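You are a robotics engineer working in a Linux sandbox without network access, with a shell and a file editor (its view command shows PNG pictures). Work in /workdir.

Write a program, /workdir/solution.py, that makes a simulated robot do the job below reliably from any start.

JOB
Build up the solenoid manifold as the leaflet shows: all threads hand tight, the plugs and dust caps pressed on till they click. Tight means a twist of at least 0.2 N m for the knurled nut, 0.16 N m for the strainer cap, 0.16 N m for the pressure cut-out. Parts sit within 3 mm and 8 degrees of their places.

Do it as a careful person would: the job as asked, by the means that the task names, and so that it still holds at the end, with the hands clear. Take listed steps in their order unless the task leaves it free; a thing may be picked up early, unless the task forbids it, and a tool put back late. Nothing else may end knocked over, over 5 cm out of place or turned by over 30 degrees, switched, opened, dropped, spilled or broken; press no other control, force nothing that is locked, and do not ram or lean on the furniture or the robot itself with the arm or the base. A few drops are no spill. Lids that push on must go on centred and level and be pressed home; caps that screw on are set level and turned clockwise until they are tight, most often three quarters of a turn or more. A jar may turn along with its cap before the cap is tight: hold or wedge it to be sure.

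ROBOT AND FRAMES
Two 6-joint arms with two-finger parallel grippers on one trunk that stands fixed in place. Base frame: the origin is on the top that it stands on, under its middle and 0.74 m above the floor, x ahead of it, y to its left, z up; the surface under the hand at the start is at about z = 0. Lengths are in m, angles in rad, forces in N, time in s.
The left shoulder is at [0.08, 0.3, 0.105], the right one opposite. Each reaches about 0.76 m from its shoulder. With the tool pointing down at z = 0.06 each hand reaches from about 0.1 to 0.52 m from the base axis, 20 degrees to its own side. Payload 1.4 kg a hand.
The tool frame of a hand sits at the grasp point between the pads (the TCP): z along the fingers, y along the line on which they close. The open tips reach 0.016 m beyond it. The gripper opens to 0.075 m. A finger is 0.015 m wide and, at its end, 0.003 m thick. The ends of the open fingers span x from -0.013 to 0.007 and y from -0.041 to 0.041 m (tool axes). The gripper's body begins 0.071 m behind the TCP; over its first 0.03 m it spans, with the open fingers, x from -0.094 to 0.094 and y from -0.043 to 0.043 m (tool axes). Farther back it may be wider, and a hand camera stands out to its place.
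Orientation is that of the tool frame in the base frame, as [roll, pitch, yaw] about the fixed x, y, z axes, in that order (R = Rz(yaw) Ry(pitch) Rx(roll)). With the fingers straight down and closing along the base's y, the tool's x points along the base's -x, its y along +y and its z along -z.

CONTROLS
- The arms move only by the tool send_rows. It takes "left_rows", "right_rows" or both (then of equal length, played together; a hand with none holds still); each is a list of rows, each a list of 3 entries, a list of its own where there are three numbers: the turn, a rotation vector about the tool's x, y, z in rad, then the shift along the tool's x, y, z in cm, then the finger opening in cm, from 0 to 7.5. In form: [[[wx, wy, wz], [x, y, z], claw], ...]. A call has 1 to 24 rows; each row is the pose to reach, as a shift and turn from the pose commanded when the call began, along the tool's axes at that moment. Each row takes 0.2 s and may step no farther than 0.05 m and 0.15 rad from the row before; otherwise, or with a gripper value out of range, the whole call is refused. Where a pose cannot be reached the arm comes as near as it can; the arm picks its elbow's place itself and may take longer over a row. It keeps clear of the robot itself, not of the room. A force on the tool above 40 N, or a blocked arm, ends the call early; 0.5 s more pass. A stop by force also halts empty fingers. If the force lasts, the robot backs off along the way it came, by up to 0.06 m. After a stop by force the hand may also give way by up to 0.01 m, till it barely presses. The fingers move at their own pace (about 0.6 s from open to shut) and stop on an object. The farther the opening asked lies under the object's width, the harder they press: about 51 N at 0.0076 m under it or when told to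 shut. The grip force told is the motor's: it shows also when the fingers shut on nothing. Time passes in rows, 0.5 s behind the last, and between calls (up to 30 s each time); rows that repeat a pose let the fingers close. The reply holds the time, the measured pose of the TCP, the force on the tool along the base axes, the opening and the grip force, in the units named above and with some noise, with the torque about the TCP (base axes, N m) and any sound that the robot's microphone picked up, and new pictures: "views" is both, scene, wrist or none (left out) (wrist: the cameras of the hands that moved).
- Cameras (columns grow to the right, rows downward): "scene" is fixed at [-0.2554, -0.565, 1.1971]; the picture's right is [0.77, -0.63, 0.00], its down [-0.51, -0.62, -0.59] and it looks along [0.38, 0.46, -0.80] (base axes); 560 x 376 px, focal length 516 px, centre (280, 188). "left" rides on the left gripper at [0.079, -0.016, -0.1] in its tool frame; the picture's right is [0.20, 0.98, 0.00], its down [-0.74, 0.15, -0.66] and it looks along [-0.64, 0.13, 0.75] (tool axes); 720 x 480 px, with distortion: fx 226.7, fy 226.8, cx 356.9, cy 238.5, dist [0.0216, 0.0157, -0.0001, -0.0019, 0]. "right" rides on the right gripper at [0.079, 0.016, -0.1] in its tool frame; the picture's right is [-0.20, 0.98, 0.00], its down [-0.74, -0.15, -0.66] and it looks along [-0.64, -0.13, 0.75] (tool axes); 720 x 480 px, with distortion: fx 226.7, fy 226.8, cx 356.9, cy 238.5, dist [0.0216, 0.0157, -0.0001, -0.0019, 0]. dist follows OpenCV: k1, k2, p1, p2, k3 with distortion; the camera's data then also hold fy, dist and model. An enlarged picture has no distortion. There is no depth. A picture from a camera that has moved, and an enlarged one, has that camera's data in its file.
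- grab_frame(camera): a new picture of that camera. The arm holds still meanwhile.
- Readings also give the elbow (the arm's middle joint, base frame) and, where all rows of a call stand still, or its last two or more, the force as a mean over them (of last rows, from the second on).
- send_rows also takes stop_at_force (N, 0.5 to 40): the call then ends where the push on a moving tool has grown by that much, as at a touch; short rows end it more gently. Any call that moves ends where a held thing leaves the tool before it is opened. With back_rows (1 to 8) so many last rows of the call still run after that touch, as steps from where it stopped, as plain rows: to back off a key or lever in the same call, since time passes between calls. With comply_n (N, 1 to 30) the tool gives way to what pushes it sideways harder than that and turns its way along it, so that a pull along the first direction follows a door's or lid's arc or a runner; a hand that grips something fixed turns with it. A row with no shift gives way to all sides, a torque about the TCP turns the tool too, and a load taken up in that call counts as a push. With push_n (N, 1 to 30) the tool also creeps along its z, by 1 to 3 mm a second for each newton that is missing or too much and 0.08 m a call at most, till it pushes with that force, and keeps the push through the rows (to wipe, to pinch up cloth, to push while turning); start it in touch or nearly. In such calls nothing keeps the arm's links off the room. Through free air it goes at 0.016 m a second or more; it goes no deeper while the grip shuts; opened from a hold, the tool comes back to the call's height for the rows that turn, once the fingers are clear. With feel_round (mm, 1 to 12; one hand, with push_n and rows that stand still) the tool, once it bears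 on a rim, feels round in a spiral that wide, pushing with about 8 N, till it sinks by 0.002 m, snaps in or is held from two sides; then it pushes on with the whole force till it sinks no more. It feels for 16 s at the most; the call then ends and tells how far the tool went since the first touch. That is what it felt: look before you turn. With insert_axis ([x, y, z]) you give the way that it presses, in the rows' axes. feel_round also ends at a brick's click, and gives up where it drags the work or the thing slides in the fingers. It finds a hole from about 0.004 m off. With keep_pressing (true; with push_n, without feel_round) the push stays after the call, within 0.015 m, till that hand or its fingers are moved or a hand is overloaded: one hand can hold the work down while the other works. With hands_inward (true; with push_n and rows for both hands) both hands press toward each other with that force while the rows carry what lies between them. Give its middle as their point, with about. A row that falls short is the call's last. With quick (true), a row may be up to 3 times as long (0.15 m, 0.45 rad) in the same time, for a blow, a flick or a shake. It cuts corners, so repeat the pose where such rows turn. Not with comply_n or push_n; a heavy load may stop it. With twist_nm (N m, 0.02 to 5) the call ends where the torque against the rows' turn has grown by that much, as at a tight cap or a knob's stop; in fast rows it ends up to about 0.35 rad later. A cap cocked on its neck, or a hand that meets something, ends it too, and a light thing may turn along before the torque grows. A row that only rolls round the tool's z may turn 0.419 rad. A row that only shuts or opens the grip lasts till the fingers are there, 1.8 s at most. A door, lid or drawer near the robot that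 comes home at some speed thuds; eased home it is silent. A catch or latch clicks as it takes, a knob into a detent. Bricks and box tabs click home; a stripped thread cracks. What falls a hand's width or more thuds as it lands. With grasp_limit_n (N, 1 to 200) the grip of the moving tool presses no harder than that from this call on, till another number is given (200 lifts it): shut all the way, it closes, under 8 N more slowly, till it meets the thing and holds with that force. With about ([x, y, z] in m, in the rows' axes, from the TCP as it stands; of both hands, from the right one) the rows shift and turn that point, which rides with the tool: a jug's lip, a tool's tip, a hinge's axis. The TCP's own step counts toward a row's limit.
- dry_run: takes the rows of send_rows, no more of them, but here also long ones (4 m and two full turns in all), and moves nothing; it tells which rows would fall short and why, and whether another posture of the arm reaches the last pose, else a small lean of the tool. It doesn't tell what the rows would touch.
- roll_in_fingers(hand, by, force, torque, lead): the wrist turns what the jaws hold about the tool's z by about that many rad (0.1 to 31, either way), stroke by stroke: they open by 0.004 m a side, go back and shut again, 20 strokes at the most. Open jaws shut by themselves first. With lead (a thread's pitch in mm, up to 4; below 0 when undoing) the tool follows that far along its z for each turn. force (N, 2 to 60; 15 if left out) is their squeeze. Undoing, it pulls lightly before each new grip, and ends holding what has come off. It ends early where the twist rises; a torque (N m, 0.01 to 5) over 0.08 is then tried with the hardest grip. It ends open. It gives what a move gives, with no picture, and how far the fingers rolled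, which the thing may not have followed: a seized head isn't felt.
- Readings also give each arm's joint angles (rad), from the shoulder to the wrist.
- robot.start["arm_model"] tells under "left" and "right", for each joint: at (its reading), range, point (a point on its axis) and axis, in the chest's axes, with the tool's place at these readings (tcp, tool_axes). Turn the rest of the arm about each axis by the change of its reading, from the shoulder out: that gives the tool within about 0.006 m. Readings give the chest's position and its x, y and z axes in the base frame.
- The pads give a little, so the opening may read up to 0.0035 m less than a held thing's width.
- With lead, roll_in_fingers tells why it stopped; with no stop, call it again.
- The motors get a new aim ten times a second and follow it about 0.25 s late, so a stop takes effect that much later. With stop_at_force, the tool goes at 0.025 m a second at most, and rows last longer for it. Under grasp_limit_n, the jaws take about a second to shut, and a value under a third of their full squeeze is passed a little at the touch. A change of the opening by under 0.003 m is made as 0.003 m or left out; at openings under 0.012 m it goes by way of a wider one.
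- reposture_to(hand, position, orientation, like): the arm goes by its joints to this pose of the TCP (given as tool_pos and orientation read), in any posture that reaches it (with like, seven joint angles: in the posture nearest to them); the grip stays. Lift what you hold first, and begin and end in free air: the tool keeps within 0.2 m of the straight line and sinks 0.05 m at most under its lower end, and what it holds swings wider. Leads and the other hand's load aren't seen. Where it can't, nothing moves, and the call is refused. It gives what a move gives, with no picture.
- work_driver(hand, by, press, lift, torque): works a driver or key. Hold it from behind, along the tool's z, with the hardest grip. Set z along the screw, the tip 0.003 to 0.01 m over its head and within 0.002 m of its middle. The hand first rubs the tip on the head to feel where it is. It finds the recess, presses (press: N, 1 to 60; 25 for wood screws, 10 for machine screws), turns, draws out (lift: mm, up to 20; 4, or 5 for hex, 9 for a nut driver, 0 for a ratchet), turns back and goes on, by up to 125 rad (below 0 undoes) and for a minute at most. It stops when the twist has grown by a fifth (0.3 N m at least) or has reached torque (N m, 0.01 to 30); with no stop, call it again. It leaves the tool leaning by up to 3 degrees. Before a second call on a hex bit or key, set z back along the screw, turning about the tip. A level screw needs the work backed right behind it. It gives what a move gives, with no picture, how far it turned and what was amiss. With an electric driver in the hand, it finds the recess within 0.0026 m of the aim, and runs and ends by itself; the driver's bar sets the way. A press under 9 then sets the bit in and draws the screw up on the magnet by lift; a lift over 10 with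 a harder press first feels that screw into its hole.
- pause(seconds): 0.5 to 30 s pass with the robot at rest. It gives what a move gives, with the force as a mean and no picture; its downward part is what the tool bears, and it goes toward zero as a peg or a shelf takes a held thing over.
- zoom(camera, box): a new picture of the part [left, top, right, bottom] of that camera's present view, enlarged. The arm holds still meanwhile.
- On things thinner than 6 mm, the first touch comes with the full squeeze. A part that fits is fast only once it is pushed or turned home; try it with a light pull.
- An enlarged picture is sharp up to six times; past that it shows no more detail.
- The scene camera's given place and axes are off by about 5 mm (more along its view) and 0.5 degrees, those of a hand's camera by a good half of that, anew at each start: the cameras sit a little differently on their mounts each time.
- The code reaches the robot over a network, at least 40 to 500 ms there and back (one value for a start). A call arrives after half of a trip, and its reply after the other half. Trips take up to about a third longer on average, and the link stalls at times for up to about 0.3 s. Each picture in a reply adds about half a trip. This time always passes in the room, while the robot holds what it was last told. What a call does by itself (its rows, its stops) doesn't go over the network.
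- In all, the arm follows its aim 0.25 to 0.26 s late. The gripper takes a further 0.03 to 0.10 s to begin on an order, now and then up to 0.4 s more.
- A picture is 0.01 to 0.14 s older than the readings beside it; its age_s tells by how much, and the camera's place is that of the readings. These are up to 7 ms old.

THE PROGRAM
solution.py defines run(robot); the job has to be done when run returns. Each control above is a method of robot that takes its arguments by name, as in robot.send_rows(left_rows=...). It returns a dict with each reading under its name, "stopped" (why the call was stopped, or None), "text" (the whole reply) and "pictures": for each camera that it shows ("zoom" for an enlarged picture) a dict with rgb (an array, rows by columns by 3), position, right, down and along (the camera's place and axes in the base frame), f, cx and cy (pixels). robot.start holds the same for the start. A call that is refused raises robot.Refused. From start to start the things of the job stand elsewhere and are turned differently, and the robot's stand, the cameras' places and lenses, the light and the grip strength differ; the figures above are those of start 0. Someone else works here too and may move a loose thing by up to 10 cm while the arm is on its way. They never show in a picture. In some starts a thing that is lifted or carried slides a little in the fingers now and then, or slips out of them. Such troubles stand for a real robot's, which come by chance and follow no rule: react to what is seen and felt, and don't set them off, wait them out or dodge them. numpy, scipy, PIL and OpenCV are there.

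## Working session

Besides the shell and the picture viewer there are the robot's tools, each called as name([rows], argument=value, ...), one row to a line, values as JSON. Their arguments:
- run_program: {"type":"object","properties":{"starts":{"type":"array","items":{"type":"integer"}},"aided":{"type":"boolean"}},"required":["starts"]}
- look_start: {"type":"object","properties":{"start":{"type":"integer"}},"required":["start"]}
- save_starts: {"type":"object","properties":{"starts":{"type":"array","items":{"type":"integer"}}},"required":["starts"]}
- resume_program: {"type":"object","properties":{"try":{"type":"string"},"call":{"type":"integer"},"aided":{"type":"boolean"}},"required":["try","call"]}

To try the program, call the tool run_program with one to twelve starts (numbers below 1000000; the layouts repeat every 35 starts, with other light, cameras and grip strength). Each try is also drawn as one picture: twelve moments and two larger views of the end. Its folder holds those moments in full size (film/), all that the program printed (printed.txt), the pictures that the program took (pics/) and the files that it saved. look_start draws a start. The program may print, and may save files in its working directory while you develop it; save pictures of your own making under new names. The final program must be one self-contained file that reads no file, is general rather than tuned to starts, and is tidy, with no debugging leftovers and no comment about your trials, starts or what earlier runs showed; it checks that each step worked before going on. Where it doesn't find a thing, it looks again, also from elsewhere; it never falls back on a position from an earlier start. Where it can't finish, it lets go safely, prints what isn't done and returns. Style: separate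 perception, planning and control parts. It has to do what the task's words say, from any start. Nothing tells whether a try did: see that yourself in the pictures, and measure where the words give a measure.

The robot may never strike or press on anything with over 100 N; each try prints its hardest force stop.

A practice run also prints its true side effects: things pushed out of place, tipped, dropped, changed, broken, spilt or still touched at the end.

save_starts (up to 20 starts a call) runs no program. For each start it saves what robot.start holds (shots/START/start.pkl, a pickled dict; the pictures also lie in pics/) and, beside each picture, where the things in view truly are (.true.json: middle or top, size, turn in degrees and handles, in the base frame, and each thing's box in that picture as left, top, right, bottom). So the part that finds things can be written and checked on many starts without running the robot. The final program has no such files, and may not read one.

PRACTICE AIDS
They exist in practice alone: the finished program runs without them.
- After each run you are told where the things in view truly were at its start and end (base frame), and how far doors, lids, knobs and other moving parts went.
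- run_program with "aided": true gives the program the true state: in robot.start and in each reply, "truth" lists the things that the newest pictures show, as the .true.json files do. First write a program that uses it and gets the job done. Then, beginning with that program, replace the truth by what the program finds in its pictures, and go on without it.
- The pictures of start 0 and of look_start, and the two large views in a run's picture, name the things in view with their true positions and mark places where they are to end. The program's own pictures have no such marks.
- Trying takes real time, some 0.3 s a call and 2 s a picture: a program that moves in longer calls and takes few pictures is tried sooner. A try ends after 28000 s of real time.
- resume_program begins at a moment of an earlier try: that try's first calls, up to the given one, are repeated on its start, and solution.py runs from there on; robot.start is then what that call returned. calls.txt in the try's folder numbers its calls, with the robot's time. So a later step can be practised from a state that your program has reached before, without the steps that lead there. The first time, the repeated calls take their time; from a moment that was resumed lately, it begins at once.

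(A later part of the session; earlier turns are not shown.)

```bash
cd /workdir && cat src/b_models.py
```

```text
# =====================================================================================================================
# Models: the parts, the fixtures and the robot, with sizes in millimetres
# =====================================================================================================================

WOOD, DARK, SLATE, LIGHT, STEEL, BRASS, COPPER, RED, GREEN, BLUE, ANY = range(11)

# Share, mean and spread of (log red/green, log blue/green, log brightness), relative to the bench's wood.
COLOUR_MODES = {
    WOOD: [(0.9, (0, 0, -0.05), (0.04, 0.06, 0.22)), (0.1, (-0.02, 0.03, -0.5), (0.04, 0.07, 0.25))],
    DARK: [(0.8, (-0.15, 0.27, -1.2), (0.06, 0.08, 0.45)), (0.2, (-0.05, 0.12, -1.7), (0.1, 0.12, 0.4))],
    SLATE: [(1, (-0.14, 0.27, -0.75), (0.06, 0.08, 0.35))],
    LIGHT: [(0.6, (-0.17, 0.26, 0.2), (0.05, 0.07, 0.25)), (0.4, (-0.14, 0.23, -0.5), (0.06, 0.08, 0.35))],
    STEEL: [(0.7, (0, 0.04, -0.55), (0.07, 0.12, 0.35)), (0.3, (-0.16, 0.27, 0), (0.05, 0.07, 0.4))],
    BRASS: [(0.9, (0.1, -0.65, -0.7), (0.12, 0.22, 0.55)), (0.1, (-0.21, -0.15, 0.35), (0.05, 0.22, 0.2))],
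    COPPER: [(1, (0.38, -0.18, -0.5), (0.2, 0.17, 0.45))],
    RED: [(1, (1.1, 0.2, -0.85), (0.24, 0.13, 0.45))],
    GREEN: [(1, (-0.9, -0.28, -1.0), (0.3, 0.18, 0.5))],
    BLUE: [(1, (-0.62, 0.85, -0.65), (0.18, 0.16, 0.5))],
}

TOOL_DOWN = np.diag([-1.0, 1.0, -1.0])
TIP = 16 * MM
WIDEST = 75 * MM

# A grip closes through a point at a height on the part's axis (or aside from it), with the finger tips a depth beyond
# that point, which lies a lead ahead of their middle. Its turns (degrees) take the part's y axis to the line of closing.
ALONG_X, ALONG_Y, ALONG_Z = (90 * Z, 270 * Z), (0 * Z, 180 * Z), (90 * X, 270 * X)
Grip = collections.namedtuple("Grip", "width height depth turns cost aside lead", defaults=[ALONG_Y[:1], 0, 0, 0])
Grasp = collections.namedtuple("Grasp", "frame width cost")


class Kind:
    """A kind of part, standing on its origin: its looks, hull, sides to rest on, grasps and squeeze (N) for carrying."""

    def __init__(self, name, solids, hull, ups, grips, squeeze, turned=True):
        self.name, self.shape, self.hull, self.squeeze = name, Shape(solids), Shape(hull), squeeze
        self.turned, self.height = turned, self.hull.corners[:, 2].max()
        self.colour = max(solids, key=lambda solid: solid.half.prod()).colour
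        self.rests, self.lowest_up = [self.resting(up) for up in ups], min(up[2] for up in ups)
        slants = np.arange(15 * DEG, np.arccos(self.lowest_up), 30 * DEG)
        self.leanings = [self.resting(rot(yaw * Z) @ rot(slant * Y) @ Z) for slant in slants
                         for yaw in np.arange(0, 6, 9 if turned else 0.52 / np.sin(slant))]
        self.grasps = [Grasp(pose(np.array([0, grip.aside, grip.height]) * MM, turn * DEG)
                             @ pose(turn=rot(pitch * DEG * Y) @ TOOL_DOWN)
                             @ pose((-grip.lead * MM, 0, grip.depth * MM - TIP)), grip.width * MM, grip.cost)
                       for grip in grips for turn in grip.turns for pitch in np.arange(-180, 180, 7.5)]
        # The turns about its axis that leave the part as it is.
        self.spins = np.array([pose(turn=spin * DEG * Z) for spin in range(0, 360, 15 if turned else 360)])

    def resting(self, up):
        """The pose in which the part, with one of its directions up, touches the bench over the origin."""
        turn = rot(np.pi * X if up[2] < -0.99 else turn_between(up, Z))
        return pose(-(self.hull.corners @ turn[2]).min() * Z - (turn @ self.hull.middle) * (1, 1, 0), turn)


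def coil_solids(colour):
    walls = [((-13.3, -11), (-10.3, 10.3)), ((11, 13.3), (-10.3, 10.3)), ((-13.3, 13.3), (8.1, 10.3)),
             ((-13.3, 13.3), (-10.3, -8.1))]
    return [block((-19, 19), (-19, 19), (0, 40), colour), rod(12.6, 39, 40.05, LIGHT), rod(7.1, 39, 40.1, ANY),
            block((-14.3, 14.3), (-19.05, 0), (26.3, 36.8), LIGHT), block((-13.4, 13.4), (-51.7, -19), (0.3, 11.7), colour),
            *[block(xs, ys, (11.7, 20.8), DARK, at=(0, -39, 0)) for xs, ys in walls]]


def coil_kind(name, colour):
    hull = [block((-19, 19), (-19, 19), (0, 40), ANY), block((-13.4, 13.4), (-52, -19), (0.4, 20.8), ANY)]
    grips = [Grip(38, 19, 7, ALONG_X), Grip(38, 31, 6, ALONG_Y, 0.3), Grip(38, 31, 5, ALONG_X, 0.6),
             Grip(40, 20, 9, ALONG_Z, 0.6)]
    return Kind(name, coil_solids(colour), hull, [Z, X, -X, -Y, -Z], grips, 30, turned=False)


def dust_cap_kind(name, colour):
    return Kind(name, [lathe([(10.8, 0), (10.8, 13.9), (9.9, 16)], colour), rod(7.7, -0.05, 1, ANY)],
                [rod(10.8, 0, 16, ANY, sides=12)], [Z, X, -Z],
                [Grip(21.6, 9, 5), *[Grip(21.6, height, 2.5, cost=1, lead=2.5) for height in (5, 11)]], 35)


RING = Kind("seal ring", tube(8, 12, 0, 8, DARK), [rod(11.6, 0, 8, ANY, sides=12)], [Z, X],
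            [Grip(23, 4, 2.5), Grip(23, 3.5, 0.3, cost=0.4, lead=3.5)], 1.5)
NUT = Kind("knurled nut", [lathe([(14, 4), (14, 14.9), (12.75, 16)], BRASS), rod(9, 0, 4, BRASS),
                           rod(6.1, 15, 16.05, ANY), rod(6.7, -0.05, 1, ANY)],
           [rod(9, 0, 4, ANY, sides=12), rod(13.6, 4, 16, ANY, sides=12)], [Z, X, -Z],
           [Grip(27, 10.5, 3.5), Grip(27, 8.5, 3, cost=1)], 25)
STRAINER_CAP = Kind("strainer cap", [lathe([(17.75, 0), (17.75, 24.7), (15.9, 27)], BRASS), rod(14.2, -0.05, 1, ANY)],
                    [rod(17.75, 0, 27, ANY, sides=12)], [Z, X, -Z], [Grip(35.5, 17, 7), Grip(35.5, 9, 6, cost=1)], 30)
STRAINER = Kind("mesh strainer", [rod(9.85, 0, 41.9, STEEL), rod(10, 41.9, 48, STEEL), rod(10, 48, 48.02, LIGHT),
                                  rod(7.6, 47, 48.05, DARK)],
                [rod(10, 0, 48, ANY, sides=12)], [Z, X, -Z], [Grip(20, 39, 6), Grip(20, 30, 5, cost=0.3)], 10)
CUT_OUT = Kind("pressure cut-out",
               [rod(8.6, 0, 10.3, BRASS, sharp=False), lathe([(10.8, 10.3), (13.2, 11.9), (13.2, 18.6)], STEEL),
                rod(13.5, 18.6, 22.5, RED), lathe([(14, 22.5), (14, 43.5), (12.2, 45)], LIGHT), rod(7.7, 45, 46, DARK),
                rod(6.3, -0.05, 1, ANY)],
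               [rod(9, 0, 10.3, ANY, sides=12), rod(13.2, 10.3, 46, ANY, sides=12)], [X, Z, -Z],
               [Grip(26.5, 32, 6), Grip(26.5, 26, 4, cost=1), Grip(46, 23, 5, ALONG_Z, 1)], 25)
PLUG = Kind("coil plug",
            [block((-9.3, 9.3), (-6.85, 6.85), (0, 9.3), DARK), block((-12.5, 12.5), (-12.5, 12.5), (9.3, 36), LIGHT, 2.5),
             rod(7.4, 12.5, 18.5, LIGHT, at=(0, 0, 22.9), axis=-Y, sides=6),
             lathe([(6.75, 18.5), (6.75, 25.2), (5.8, 25.9)], DARK, at=(0, 0, 22.9), axis=-Y)],
            [block((-9.3, 9.3), (-6.85, 6.85), (0, 9.3), ANY), block((-12.5, 12.5), (-12.5, 12.5), (9.3, 36), ANY),
             rod(7.4, 12.5, 25.9, ANY, at=(0, 0, 22.9), axis=-Y, sides=8)], [X, -X, Z, -Y, -Z],
            [Grip(25, 25, 6, ALONG_X), Grip(38.4, 22.9, 6, ALONG_Y, 0.3, -6.7), Grip(36, 18, 4, ALONG_Z, 0.3),
             Grip(25, 18, 5, ALONG_X, 1)], 30, turned=False)
RED_CAP, BLUE_CAP = dust_cap_kind("red dust cap", RED), dust_cap_kind("blue dust cap", BLUE)
BLUE_COIL, GREEN_COIL = coil_kind("blue coil", BLUE), coil_kind("green coil", GREEN)
RED_COIL = coil_kind("red coil", RED)


@functools.lru_cache(64)
def squeezed_ring(gap):
    """A seal ring between fingers at an opening in millimetres."""
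    scales = 1 - np.clip(1 - gap / 24.4, 0, 0.15) * np.array([0.5, 0.75, 0, 0])
    return Shape([solid.moved(np.diag(scales)) for solid in RING.shape.solids], soft=True)


POSTS = (-72, 0, 72)
HOUSING, NIPPLE, STUB = -148, 148, 61.9


def manifold_solids():
    """The manifold about the bench under its middle post; x runs from the housing to the nipple, y to the back."""
    solids = [block((-184, 184), (-29.1, 84.1), (0, 8), SLATE), rod(7, HOUSING, NIPPLE, COPPER, at=(0, 0, 28.6), axis=X),
              block((-45.3, 45.3), (-24.9, -12.3), (8, 8.1), LIGHT)]
    for x in POSTS:
        at, branch = (x, 0, 0), (x, 0, 28.6)
        solids += [block((-17, 17), (-16, 16), (15.5, 40), BRASS, 3, at=at),
                   rod(13.7, 40, 48.1, BRASS, at=at, sides=6, phase=np.pi / 6), rod(7, 48.1, 94.3, STEEL, at=at),
                   lathe([(5.8, 94.3), (5.8, 103), (5.2, 105.4)], STEEL, at=at),
                   block((-13.25, 13.25), (19.8, 22.7), (35.4, 71.2), STEEL, at=at),
                   rod(5.75, 0, 65.75, COPPER, at=branch, axis=Y), rod(6.7, 65.75, 77.2, BRASS, at=branch, axis=Y)]
    housing, nipple = (HOUSING, 0, 0), (NIPPLE, 0, 0)
    solids += [rod(14.55, 8, 72.7, BRASS, at=housing), rod(12.8, 72.7, 85.7, BRASS, at=housing),
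               rod(10.7, 84.7, 85.75, ANY, at=housing), rod(11.2, 17.3, 44, BRASS, at=nipple, sides=6),
               rod(4, 44, 56.7, COPPER, at=nipple), rod(7.1, 56.7, 62.7, BRASS, at=nipple, sides=6),
               lathe([(5.4, 62.7), (5.4, 71.3), (3.6, 73.7)], BRASS, at=nipple)]
    for x, side, colour in ((HOUSING, -1, RED), (NIPPLE, 1, BLUE)):
        solids += [rod(7.4, 0, STUB - 8, COPPER, at=(x, 0, 28.6), axis=Y), rod(7.4, 36.6, 65.1, COPPER, at=(x, STUB, 0)),
                   rod(6.5, 64.1, 65.15, ANY, at=(x, STUB, 0)),
                   rod(7.4, -8, 8, COPPER, at=(x, STUB - 5, 33.6), axis=unit(Y + Z), sharp=False),
                   block((x - 14.2, x + 14.2), (47.1, 77), (8, 8.1), colour),
                   block((-7.4, 7.4), (-14.2, 14.2), (8, 34.5), COPPER, at=(110 * side, 0, 0)),
                   *[rod(4.7, 8, 13, STEEL, at=(110 * side, y, 0), sides=6) for y in (-17.1, 70.4)]]
    return solids


MANIFOLD = Shape(manifold_solids())

# A part's place on the manifold (on a coil, if it has a base), how it goes on, the heights of its foot where it meets
# its seat, to which it is lowered without force and where it ends, and the turn (rad) that takes a thread home.
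Step = collections.namedtuple("Step", "kind place method mouth rest seat turn base", defaults=[0, None])
COIL_STEPS = [Step(kind, (x, 0), "slide", 105.5, 56, 56) for kind, x in zip((BLUE_COIL, GREEN_COIL, RED_COIL), POSTS)]
STEPS = [Step(STRAINER, (HOUSING, 0), "slide", 86, 58, 52),
         Step(RED_CAP, (HOUSING, STUB), "press", 65.5, 57, 56), Step(BLUE_CAP, (NIPPLE, STUB), "press", 65.5, 57, 56),
         Step(STRAINER_CAP, (HOUSING, 0), "screw", 86, 83, 78.3, 16), Step(CUT_OUT, (NIPPLE, 0), "screw", 74, 71, 65, 22),
         *[Step(RING, (x, 0), "slide", 105.5, 68, 48.1) for x in POSTS], *COIL_STEPS,
         *[Step(NUT, (x, 0), "screw", 105.5, 102, 96, 39) for x in POSTS],
         *[Step(PLUG, (0, -39), "press", 77, 75, 69, base=coil) for coil in COIL_STEPS]]

# What stands at a fixed place beside the manifold: the plug holder, the cans, the rail, and the floor round the bench.
HOLDER = Shape([block((-95, 95), (-22, 22), (0, 13), WOOD, at=(319, -26, 0)),
                *[block((-14.5, 14.5), (-13, 13), (13, 21), WOOD, at=(319 + x, -26, 0)) for x in (-64, 0, 64)]])
BACKGROUND = Shape([rod(50, 0, 260, ANY, at=(-505, 323, 0), sides=8), rod(50, 0, 260, ANY, at=(-610, 332, 0), sides=8),
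                    block((-1500, 1500), (385, 1500), (0, 60), ANY), block((-1500, 1500), (440, 1500), (0, 300), ANY)])
FLOOR = Shape([block((-2500, -680), (-1500, 400), (-1, 0), ANY), block((680, 2500), (-1500, 400), (-1, 0), ANY),
               block((-700, 700), (-1500, -395), (-1, 0), ANY)])


def leaflet_shape(half_width, ahead, foot):
    """The leaning board about the middle of its lower edge, and the foot behind it."""
    board = [block((-half_width, half_width), (-ahead, 2), (0, 299 + ahead), LIGHT),
             block((-200, 200), (-0.1, 0), (10, 287), ANY, sharp=False)]
    return Shape([*[solid.moved(pose(4 * MM * Z, -30.5 * DEG * X)) for solid in board],
                  block((-half_width, half_width), (20, 190), (0, foot), ANY, sharp=False)])


LEAFLET, LEAFLET_HULL, LEAFLET_ROOM = leaflet_shape(211, 0, 2), leaflet_shape(217, 4, 25), leaflet_shape(320, 30, 25)
LEAFLET_PLACE = pose((0.02, 0.172, 0))

# Where the manifold and the leaflet may stand before the robot, as long as they have not been found.
UNEXPLORED = Shape([block((200, 900), (-600, 600), (0, 106), ANY), block((520, 900), (-600, 600), (0, 300), ANY)])


def capsule(start, end, radius):
    """A solid round a line between two points."""
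    start, line = np.array(start, float), np.subtract(end, start)
    length = np.linalg.norm(line)
    return lathe([(0.6 * radius, -radius), (radius, -0.4 * radius), (radius, length + 0.4 * radius),
                  (0.6 * radius, length + radius)], ANY, at=start, axis=line / length, sides=10)


def beads(start, end, radius):
    """Spheres (x, y, z, radius in metres) along a line between two points."""
    count = 2 + int(np.linalg.norm(np.subtract(end, start)) / max(1.1 * radius, 5))
    return np.c_[np.linspace(start, end, count), np.full(count, radius)] * MM


MAST = Shape([rod(57, 0, 45, ANY, sides=12), capsule((0, 0, 40), (0, 0, 65), 41), capsule((-2, 0, 77), (-158, 0, 535), 24),
              capsule((-158, 0, 535), (-157, 0, 675), 30), capsule((-122, -38, 665), (-122, 38, 665), 38)])
PEDESTAL = Shape([rod(47, 0, 130, ANY, sides=12)])
FOOT_PLATE = Shape([block((-42, 42), (-104, 104), (0, 2), ANY)])

# The zone round each foot from which the robot itself holds back these spheres on a hand.
GUARDED = Shape([block((-96, 36), (-110, 110), (0, 60), ANY), rod(60, 0, 160, ANY, sides=12)])
GUARDED_BEADS = np.concatenate([beads((83, 0, -108), (85, 0, -114), 20),
                                *[beads((x, 50 * side, -60), (-5, 28 * side, 0), 18) for x in (-70, -5) for side in (-1, 1)]])

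# Capsules on each moving link, in the upright posture and about the turntable's axis.
LIMBS = {1: [((20, 0, 105), (20, 0, 369), 40), ((20, -12, 369), (20, 12, 369), 46)],
         2: [((20, 0, 369), (-40, 0, 420), 46), ((-43, -14, 403), (-43, 14, 403), 45), ((-40, 0, 420), (-40, 0, 614), 38)],
         3: [((-40, -12, 614), (-40, 12, 614), 38), ((-60, 0, 630), (-95, 0, 688), 36)],
         4: [((-40, 0, 680), (-40, 0, 740), 33)]}
LIMB_SHAPES = {link: Shape([capsule(*limb) for limb in limbs]) for link, limbs in LIMBS.items()}
LIMB_BEADS = {link: np.concatenate([beads(*limb) for limb in limbs]) for link, limbs in LIMBS.items()}
LIMB_BEADS[1] = LIMB_BEADS[1][LIMB_BEADS[1][:, 2] > 0.2]

# A finger in the tool's frame, level by level: z, its back's x, and its inner and outer y beyond half the opening.
FINGER = [(15.8, -4.4, 0, 2.7), (2.6, -15.9, 0, 5.3), (-10.3, -26.9, 0.7, 7.2), (-35.6, -51, 2.4, 17.9),
          (-52.4, -75, 4.1, 25.7)]
FINGER_FRONT = 6.3
PALM = Shape([block((-100, 8), (-66, 66), (-90, -50), ANY)])
HAND = Shape([*PALM.solids, capsule((-44, 0, -100), (-44, 0, -130), 32), block((0, 97), (-30, 30), (-126, -95), ANY)])


@functools.lru_cache(64)
def finger_shape(gap):
    """Both fingers at an opening in millimetres."""
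    solids = []
    for side in (-1, 1):
        rings = np.array([[(x, side * (gap / 2 + y), z) for x, y in
                           ((FINGER_FRONT, inner), (FINGER_FRONT, outer), (back, outer), (back, inner))]
                          for z, back, inner, outer in FINGER]) * MM
        solids += [Solid(rings[k:k + 2], DARK) for k in range(len(rings) - 1)]
    return Shape(solids)


@functools.lru_cache(64)
def hand_beads(gap, camera_y):
    """Spheres that fill the gripper and its camera in the tool's frame, at an opening in millimetres."""
    levels = np.array(FINGER[::-1])
    spheres = []
    for z in (14.4, 10.5, 6, 1, -5, -12, -20, -29, -39, -50):
        back, inner, outer = (np.interp(z, levels[:, 0], levels[:, k]) for k in (1, 2, 3))
        radius, back = (outer - inner) / 2, back - 2.5
        for y in (gap / 2 + inner + radius) * np.array([-1, 1]):
            spheres.append(beads((FINGER_FRONT + 1 - radius, y, z), (back + radius, y, z), radius))
    spheres += [beads((-85, y, -76), (-8, y, -76), 16) for y in (-28, 0, 28)]
    spheres += [beads((-92, -36, z), (-92, 36, z), 8) for z in (-62, -100)]
    spheres += [beads((-44, 0, -95), (-44, 0, -125), 31), beads((-10, camera_y, -100), (70, camera_y, -112), 9),
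                beads((83, camera_y, -108), (85, camera_y, -114), 18)]
    spheres = np.concatenate(spheres)
    spheres[:, 3] += 0.012 * np.linalg.norm(spheres[:, :3] - TIP * Z, axis=1) * (spheres[:, 2] < 0)
    return spheres
```

```bash
cd /workdir && cat src/h_planning.py
```

```text
# =====================================================================================================================
# Planning: free paths, places to look from, and the grasps and stopovers that bring a part to its seat
# =====================================================================================================================

FOLDED = np.array([0, -0.1, 1.6, 1.3, np.pi / 2, 0])
PARKED = FOLDED + [-1.0, 0, 0, 0, 0, 0]
SWEEP = np.array([0.45, 0.45, 0.4, 0.28, 0.22, 0.14])  # The most that any part of the hand moves per radian of a joint.
HOVER = 45 * MM


def swept(turns):
    """About how far (m) the hand moves when the joints turn by these angles."""
    return np.linalg.norm(turns * SWEEP, axis=-1)


def guard_distances(world, tools):
    """How far, at each of the tool poses, the hand stays outside the zones that the robot guards round its feet."""
    centres = GUARDED_BEADS[:, :3] @ tools[:, :3, :3].transpose(0, 2, 1) + tools[:, None, :3, 3]
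    zones = [Body(GUARDED, model.foot) for model in world.models.values()]
    apart = clearances(zones, centres.reshape(-1, 3), np.tile(GUARDED_BEADS[:, 3], len(tools)), 0.04)
    return apart.reshape(len(tools), -1).min(1)


class Space:
    """The room in which one arm moves, with its hand at an opening and perhaps a part in it."""

    UNKNOWN_PARTS = 30 * MM  # Paths keep this much farther from the bench, where parts may lie unseen.

    def __init__(self, world, side, gap, without=None, parked=False, extra=()):
        self.world, self.model = world, world.models[side]
        self.obstacles = [*world.obstacles(side, without, parked), *extra]
        self.gap, self.load, self.margin = gap, np.zeros((0, 4)), 0.02 + min(0.03, 2 * world.tool_doubt(side))
        if held := world.held(side):
            corners = apply(world.belief.values[held], held.kind.hull.corners)
            self.load = np.c_[corners, np.full(len(corners), 1 * MM)]

    def distances(self, joints, gap, loaded, most):
        """For rows of joint readings, how near the arm comes to the bench and how near to anything else."""
        links, tools = self.model.links(joints)
        hand = np.r_[hand_beads(round(gap / MM), self.model.camera_y), self.load[:len(self.load) * loaded]]
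        groups = [(tools, hand), *[(links[:, link], spheres) for link, spheres in LIMB_BEADS.items()]]
        centres = np.concatenate([spheres[:, :3] @ frames[:, :3, :3].transpose(0, 2, 1) + frames[:, None, :3, 3]
                                  for frames, spheres in groups], axis=1)
        radii = np.concatenate([spheres[:, 3] for _, spheres in groups])
        apart = clearances(self.obstacles, centres.reshape(-1, 3), np.tile(radii, len(joints)), most)
        apart = apart.reshape(len(joints), -1).min(1)
        # The robot keeps its hand, as wide as when open, off its own shoulder and upper arm.
        hand = hand_beads(round(WIDEST / MM), self.model.camera_y)
        for link, (start, end, radius) in ((0, ((0, 0, 0), (0, 0, 100), 48)), (1, LIMBS[1][0])):
            frames = np.linalg.inv(links[:, link]) @ tools
            local = (hand[:, :3] @ frames[:, :3, :3].transpose(0, 2, 1) + frames[:, None, :3, 3]) / MM
            own = (np.linalg.norm(local - np.clip(local, start, end), axis=2) - radius) * MM - hand[:, 3]
            apart = np.minimum(apart, own.min(1))
        return (centres[..., 2] - radii).min(1), apart

    def clearance(self, joints):
        """The room that rows of postures leave for travelling."""
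        above, apart = self.distances(joints, self.gap, True, self.margin + 0.02)
        guarded = guard_distances(self.world, self.model.chain.forward(joints)) + self.margin - 15 * MM
        return np.min([above - self.UNKNOWN_PARTS, apart, guarded], axis=0)

    @staticmethod
    def along(path, pace):
        """Postures along a path of joint waypoints, at most a pace (m) apart, and how far along each lies."""
        lengths = np.r_[0, np.cumsum(swept(np.diff(path, axis=0)))]
        marks = np.linspace(0, lengths[-1], 2 + int(lengths[-1] / pace))
        return np.array([np.interp(marks, lengths, column) for column in np.transpose(path)]).T, marks

    def passable(self, path, ends, rooms, growth):
        """Whether a path keeps a clearance that grows, from the room at two end postures, with the distance from them."""
        for pace in (0.06, 0.008):
            joints = self.along(path, pace)[0]
            needed = (rooms + growth * swept(joints[:, None] - ends)).min(1) - 2 * MM
            if (self.clearance(joints) < np.minimum(needed, self.margin)).any():
                return False
        return True

    def exits(self, joints):
        """Ways out of a posture into the open: straight up, toward the folded posture, or both."""
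        tool = self.model.links(joints[None])[1][0]
        lifted, room = self.model.inverse(np.array([shifted(tool, height * Z) for height in (0.025, 0.05, 0.08)]))
        for way in ([joints, *lifted[:count]] for count in range(4) if (room[:count] > 0.01).all()):
            folded = np.r_[way[-1][0], FOLDED[1:5], way[-1][5]]
            yield way
            yield from ([*way, way[-1] + share * (folded - way[-1])] for share in (0.25, 0.5, 1))

    def route(self, start, goal):
        """A free path of joint waypoints, or None."""
        ends = np.array([start, goal])
        passable = functools.partial(self.passable, ends=ends, rooms=self.clearance(ends))
        paths = [np.array([*out, *back[::-1]]) for out in self.exits(start) for back in list(self.exits(goal))]
        for path in sorted(paths, key=lambda path: swept(np.diff(path, axis=0)).sum() + 0.01 * len(path))[:150]:
            if passable(path, growth=0.12):
                return path
        for growth in (0.08, 0.02):
            if path := self.explore(start, goal, functools.partial(passable, growth=growth)):
                return path
        return None

    def explore(self, start, goal, passable):
        """Grows a tree of free steps from either end until the two meet, and cuts the corners of that path."""
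        trees, (low, high) = ([[start]], [[goal]]), (self.model.chain.limits + [0.03, -0.03]).T

        def nearest(tree, posture):
            return tree[swept(np.array([way[-1] for way in tree]) - posture).argmin()]

        for turn in range(700):
            tree, other = trees[turn % 2], trees[1 - turn % 2]
            centre = tree[RANDOM.integers(len(tree))][-1]
            aim = centre + RANDOM.random() ** 2 * (RANDOM.random() * (FOLDED - centre) + RANDOM.normal(size=6) * 0.1 / SWEEP)
            way = nearest(tree, aim)
            ahead = np.clip(way[-1] + (aim - way[-1]) * min(1, 0.08 / swept(aim - way[-1])), low, high)
            if passable([way[-1], ahead]):
                tree.append([*way, ahead])
                if passable([ahead, nearest(other, ahead)[-1]]):
                    rest, path = (tree[-1] + nearest(other, ahead)[::-1])[::-1 if turn % 2 else 1][1:], [start]
                    while rest:
                        far = next(k for k in range(len(rest))[::-1] if not k or passable([path[-1], rest[k]]))
                        rest, path = rest[far + 1:], [*path, rest[far]]
                    return path
        return None


def looking_poses(point, distances, pitches=(-30, -15, 0, 15, 30, 45)):
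    """Tool poses that have a point a little beyond the finger tips, where the hand's camera sees it."""
    return np.array([pose(point, rot(yaw * DEG * Z) @ rot(pitch * DEG * Y) @ TOOL_DOWN) @ pose(-distance * Z)
                     for yaw in range(0, 360, 15) for pitch in pitches for distance in distances])


def viewpoints(world, side, point, distances, near, without=None):
    """Postures from which a hand's camera has a free and steep view of a point, the nearest to a posture first."""
    space, model = Space(world, side, WIDEST, parked=True), world.models[side]
    tools = looking_poses(point, distances)
    joints, room = model.inverse(tools)
    eyes = (tools @ model.mount)[:, :3, 3]
    steepness = unit(eyes - point)[:, 2]
    costs = swept(joints - near) + 0.3 * np.maximum(0.8 - steepness, 0)
    bodies = [*world.bodies(without), *world.arm_bodies(other_side(side), PARKED)]
    marks = point + 0.012 * np.array([0 * Z, X, Y, -X, -Y])
    partly_hidden = []
    for k in np.argsort(costs):
        if room[k] > 0.04 and steepness[k] > 0.55 and space.clearance(joints[[k]])[0] > space.margin - 0.01:
            shown = cast(bodies, eyes[k], unit(marks - eyes[k]))[0] > np.linalg.norm(marks - eyes[k], axis=1) - 0.012
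            if shown.all():
                yield joints[k]
            elif shown[0]:
                partly_hidden.append((costs[k] - shown.sum(), k))
    yield from (joints[k] for _, k in sorted(partly_hidden))


# A pose at which a part is taken or left, how far it is lifted there, and the step whose seat it is, if any.
Station = collections.namedtuple("Station", "frame lift cost step")


class Hold(collections.namedtuple("Hold", "side station grasp spin opening stroke cost")):
    """A way to hold a part at a station; the stroke is the angle by which the hand can turn it clockwise from there."""

    @property
    def tool(self):
        return self.station.frame @ self.spin @ self.grasp.frame


def seat_station(world, step):
    return Station(world.seat(step, step.rest), max(step.mouth - step.rest + 10, 22) * MM, 0, step)


class Router:
    """Finds the cheapest chain of pick-ups and set-downs, by either arm, that ends with a part at a station."""

    MOVE = 2.5  # The cost of moving the part once.
    CONTENT = 0.5  # How much worse than hoped a hold may be before others are looked into.
    NOTCH, LONGEST_STROKE = 7.5 * DEG, 2.75

    def __init__(self, world, part, failed=(), extra=()):
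        self.world, self.part, self.kind, self.failed = world, part, part.kind, failed
        self.spaces = [Space(world, side, WIDEST, part, True, extra) for side in SIDES]
        self.here, grasps = Station(world.frame(part), HOVER, 0, None), list(part.kind.grasps)
        if part.parent in SIDES:
            grasps.append(part.grasp._replace(frame=inv(world.belief.values[part]), cost=0))
            grasps += [part.grasp._replace(cost=1)] if world.sits_as(part, part.grasp) else []
        self.begin(grasps)

    def begin(self, grasps):
        self.grasps, self.frames = grasps, np.array([grasp.frame for grasp in grasps])
        self.stations, self.costs, self.holds = [], np.zeros((0, 2, len(grasps))), {}
        self.add([self.here])

    def hopeful_costs(self, station, arm, grasps):
        """By grasps and spins: the tool poses at a station, and their costs if nothing is in the way."""
        tools = station.frame @ self.kind.spins @ self.frames[grasps, None]
        costs, model = np.full(tools.shape[:2], np.inf), self.spaces[arm].model
        level = (np.abs(tools[..., 2, 1]) < 0.42) & (tools[..., 2, 2] < -0.45)
        hand = hand_beads(40, model.camera_y)
        level[level] = (tools[level][:, 2, :3] @ hand[:, :3].T - hand[:, 3]).min(1) + tools[level][:, 2, 3] > 0.5 * MM
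        if level.any():
            tilt = np.arccos(-tools[level][:, 2, 2].clip(-1, 1))
            joints, room = model.inverse(tools[level])
            room = np.minimum(room, model.inverse(pose(station.lift * Z) @ tools[level])[1])
            way = swept(joints - self.world.joints[model.side])
            cramped, slanted = (0.045, 12 * DEG) if station.step else (0.02, 60 * DEG)
            costs[level] = (np.where(room > 0.015, cramped / np.abs(room), np.inf) + 0.1 * np.abs(joints[:, 5])
                            + 8 * np.maximum(-0.35 - joints[:, 1], 0) + 30 * tools[level][:, 2, 1] ** 2
                            + 1.5 * np.maximum(joints[:, 0] - 1.2, 0) + (tilt / slanted) ** 2
                            + 3 * (1 - guard_distances(self.world, tools[level]) / 0.04) ** 2
                            + np.minimum(way, 0.3) * (3 if station is self.here else 0.5))
        return tools, costs + np.array([self.grasps[k].cost for k in grasps])[:, None]

    def add(self, stations):
        every = np.arange(len(self.grasps))
        self.stations += stations
        costs = [[self.hopeful_costs(station, arm, every)[1].min(1) for arm in range(2)] for station in stations]
        self.costs = np.r_[self.costs, np.reshape(costs, (-1, 2, len(every)))]

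    def failed_twice(self, side, tool):
        return sum(side == hold.side and (separation(tool, hold.tool) < (0.012, 12 * DEG)).all() for hold in self.failed) > 1

    def check(self, index, arm, grasp):
        """The best hold with a grasp at a station, now with regard to what is in the way."""
        station, space, width = self.stations[index], self.spaces[arm], self.grasps[grasp].width
        tools, costs = (values[0] for values in self.hopeful_costs(station, arm, [grasp]))
        best = Hold(SIDES[arm], station, self.grasps[grasp], None, WIDEST, 0, np.inf)
        if station.step and station.step.method == "screw":
            return self.for_turning(best, space, costs.min())
        in_hand = self.part.parent in SIDES and grasp >= len(self.kind.grasps)
        for spin in np.argsort(costs):
            if costs[spin] >= best.cost:
                break
            tool = tools[spin]
            if self.failed_twice(best.side, tool):
                continue
            heights = np.linspace(0, station.lift, 5)
            joints = space.model.inverse(np.array([shifted(tool, height * Z) for height in heights]))[0]
            shut = space.distances(joints[:1], width - 3 * MM, False, 0.012)[1][0] if station.step else np.inf
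            for play in (4 * MM,) if station.step else (9 * MM, 5 * MM, 3 * MM):
                opening = min(width + 2 * play, WIDEST)
                above, apart = (values.min() for values in space.distances(joints, opening, False, 0.012))
                fingers = hand_beads(round(opening / MM), space.model.camera_y)
                own = clearances([Body(self.kind.hull, station.frame)], apply(tool, fingers[:, :3]), fingers[:, 3], 0.01)
                if above < 0.5 * MM or (own.min() < 0 and not in_hand) or shut < 0.3 * MM:
                    break
                cost = costs[spin] + 3 * (1 - min(apart, play + 2 * MM, 10 * MM) / (10 * MM)) ** 2 + 0.6 * MM / above
                if apart > 0.5 * MM and cost < best.cost:
                    best = best._replace(spin=self.kind.spins[spin], opening=opening, cost=cost)
                if apart > play:
                    break
        return best

    def for_turning(self, hold, space, cost):
        """The hold from which the hand can make the longest clockwise stroke."""
        station, opening = hold.station, hold.grasp.width + 8 * MM
        spins = np.array([pose(turn=-angle * Z) for angle in np.arange(0, 2 * np.pi - 0.01, self.NOTCH)])
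        tools, free = station.frame @ spins @ hold.grasp.frame, np.full(len(spins), np.isfinite(cost))
        for height in ((station.step.seat - station.step.rest) * MM, station.lift):
            joints, room = space.model.inverse(pose(height * Z) @ tools)
            free &= (room > 0.025) & (np.abs(joints[:, 5]) < 1.9)
            if free.any():
                free[free] = space.distances(joints[free], opening, False, 0.012)[1] > 3.5 * MM
        strokes = np.array([0 if self.failed_twice(hold.side, tool) else (np.roll(free, -k).argmin() - 1) * self.NOTCH
                            for k, tool in enumerate(tools)]).clip(0, self.LONGEST_STROKE)
        best = (strokes - 0.05 * np.abs(joints[:, 5])).argmax()
        if strokes[best] < 0.35:
            return hold
        return hold._replace(spin=spins[best], opening=opening, stroke=strokes[best],
                             cost=cost + 0.5 + 1.2 / strokes[best] ** 2)

    def best_hold(self, index):
        """The best hold at one station with any grasp, or None."""
        best = None
        for arm, grasp in sorted(np.ndindex(self.costs.shape[1:]), key=lambda link: self.costs[index][link]):
            if self.costs[index, arm, grasp] >= (best.cost if best else np.inf):
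                break
            hold = self.check(index, arm, grasp)
            best = hold if hold.cost < (best.cost if best else np.inf) else best
        return best

    def pick_up(self):
        """The best hold where the part lies, or None; if need be, one that is shallow, off centre or askew."""
        self.begin(self.kind.grasps)
        hopeful, hold = np.flatnonzero(np.isfinite(self.costs[0]).any(0)), self.best_hold(0)
        if hold or not len(hopeful):
            return hold
        most = np.array([4 * MM, 0, min(6 * MM, self.kind.height / 4), 12 * DEG, 5 * DEG, 15 * DEG])
        tip, square, askew = pose(TIP * Z), [], []
        for k in RANDOM.choice(hopeful, 60 if self.kind.turned else 900):
            shares, grasp = RANDOM.uniform([-1, 0, -1, -1, -1, -1], [1, 0, 0, 1, 1, 1]), self.grasps[k]
            for grasps, way in ((square, shares * most * (1, 0, 1, 0, 1, 0)), (askew, shares * most)):
                grasps.append(Grasp(grasp.frame @ nudged(tip, way) @ inv(tip), grasp.width, 0.3 * shares @ shares))
        self.begin(askew)
        if hold := self.best_hold(0):
            grasp = next(grasp for grasp, other in zip(square, askew) if other is hold.grasp)
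            return hold._replace(grasp=grasp, spin=hold.spin @ hold.grasp.frame @ inv(grasp.frame))
        return None

    def cheapest(self, goals):
        """The cheapest chain by the present costs, as (station, arm, grasp) for each pick-up and set-down."""
        arrive = np.full(len(self.stations), np.inf)
        carry = np.full(self.costs.shape[1:], np.inf)
        extra = np.array([station.cost for station in self.stations])
        if self.part.parent in SIDES:
            carry[SIDES.index(self.part.parent), len(self.kind.grasps):] = 0
        else:
            arrive[0] = 0
        layers, best = [], (np.inf, [])
        for _ in range(5):
            taken = None
            if np.isfinite(arrive).any():
                totals = arrive[:, None, None] + self.costs + self.MOVE
                carry, taken = totals.min(0), totals.argmin(0)
            totals = (carry + self.costs).reshape(len(arrive), -1)
            arrive = totals.min(1) + extra
            layers.append((taken, totals.argmin(1)))
            station = goals[arrive[goals].argmin()]
            if arrive[station] < best[0]:
                best = (arrive[station], [])
                for taken, brought in layers[::-1]:
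                    hold = divmod(brought[station], len(self.grasps))
                    best[1].insert(0, (station, *hold))
                    if taken is not None:
                        station = taken[hold]
                        best[1].insert(0, (station, *hold))
            arrive[[0, *goals]] = np.inf
            if np.isinf(arrive).all():
                break
        return best

    def solve(self, goals):
        """Checks only what lies on the cheapest chain, until that chain holds."""
        while True:
            cost, chain = self.cheapest(goals)
            unchecked = [link for link in chain if link not in self.holds]
            if not unchecked:
                return cost, [self.holds[link] for link in chain]
            for link in unchecked:
                self.holds[link] = self.check(*link)
                self.costs[link] = max(self.holds[link].cost - self.CONTENT, self.costs[link] - 0.2)
                if np.isinf(self.costs[link]):
                    break

    def stopovers(self, toward, upright=0.0):
        """Stations on the free bench on the way to a place, with a bonus for those where the part stands upright."""
        world, here = self.world, self.here.frame[:3, 3]
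        spots = GRID[::7, ::7].reshape(-1, 3)
        reach = np.min([np.linalg.norm(spots[:, :2] - model.chain.base, axis=1) for model in world.models.values()], axis=0)
        spots = spots[(reach > 0.16) & (reach < 0.42) & (spots[:, 0] > 0.07) & (np.abs(spots[:, 1]) < 0.55)]
        free = clearances(self.spaces[0].obstacles, spots, np.zeros(len(spots)), 0.12) - self.kind.hull.radius
        costs = (0.012 / np.maximum(free, 1e-4) + np.linalg.norm(spots - here, axis=1)
                 + np.linalg.norm(spots - toward, axis=1))
        chosen = []
        for k in np.argsort(costs):
            apart = 0.045 if abs(spots[k, 1]) < 0.08 else 0.08
            if free[k] > 0.015 and all(np.linalg.norm(spots[k] - spots[other]) > apart for other in chosen):
                chosen.append(k)
        chosen = sorted(chosen, key=lambda k: costs[k] - 0.5 * (abs(spots[k, 1]) < 0.08))[:14]
        return [Station(frame, HOVER, costs[k] + upright * (frame[2, 2] < 0.9), None) for k in chosen
                for frame in resting_frames(self.kind, spots[k] * (1, 1, 0), self.kind.rests, 30)]

    def put_away(self):
        """The holds that bring the part to a free place; one that sits too deep in the hand is let go just over it."""
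        places = self.stopovers(self.here.frame[:3, 3], 2 * self.MOVE)
        for drop in (0, 4 * MM, 10 * MM, 20 * MM) if self.part.parent in SIDES else (0,):
            self.add([place._replace(frame=shifted(place.frame, drop * Z)) for place in places])
            if holds := self.solve(list(range(1, len(self.stations))))[1]:
                return holds
        return []

    def plan(self, step=None):
        """The holds that bring the part to a step's seat, or to any free place on the bench; empty if there are none."""
        if self.part.parent == "bench" and not self.best_hold(0):
            return list(filter(None, [self.pick_up()]))
        if step is None:
            return self.put_away()
        self.add([seat_station(self.world, step)])
        if self.part.step is step and self.here.frame[2, 2] > np.cos(20 * DEG):
            return list(filter(None, [self.best_hold(1)]))
        cost, holds = self.solve([1])
        if cost < 2 * self.MOVE + 2 - self.MOVE * (self.part.parent in SIDES):
            return holds
        places = self.stopovers(self.stations[1].frame[:3, 3])
        if self.kind is RING:  # A slanted hand that lays a ring flat has to let go just over the bench.
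            places += [place._replace(frame=shifted(place.frame, 4 * MM * Z), cost=place.cost + 1.5)
                       for place in places if place.frame[2, 2] > 0.9]
        self.add(places)
        return self.solve([1])[1]
```

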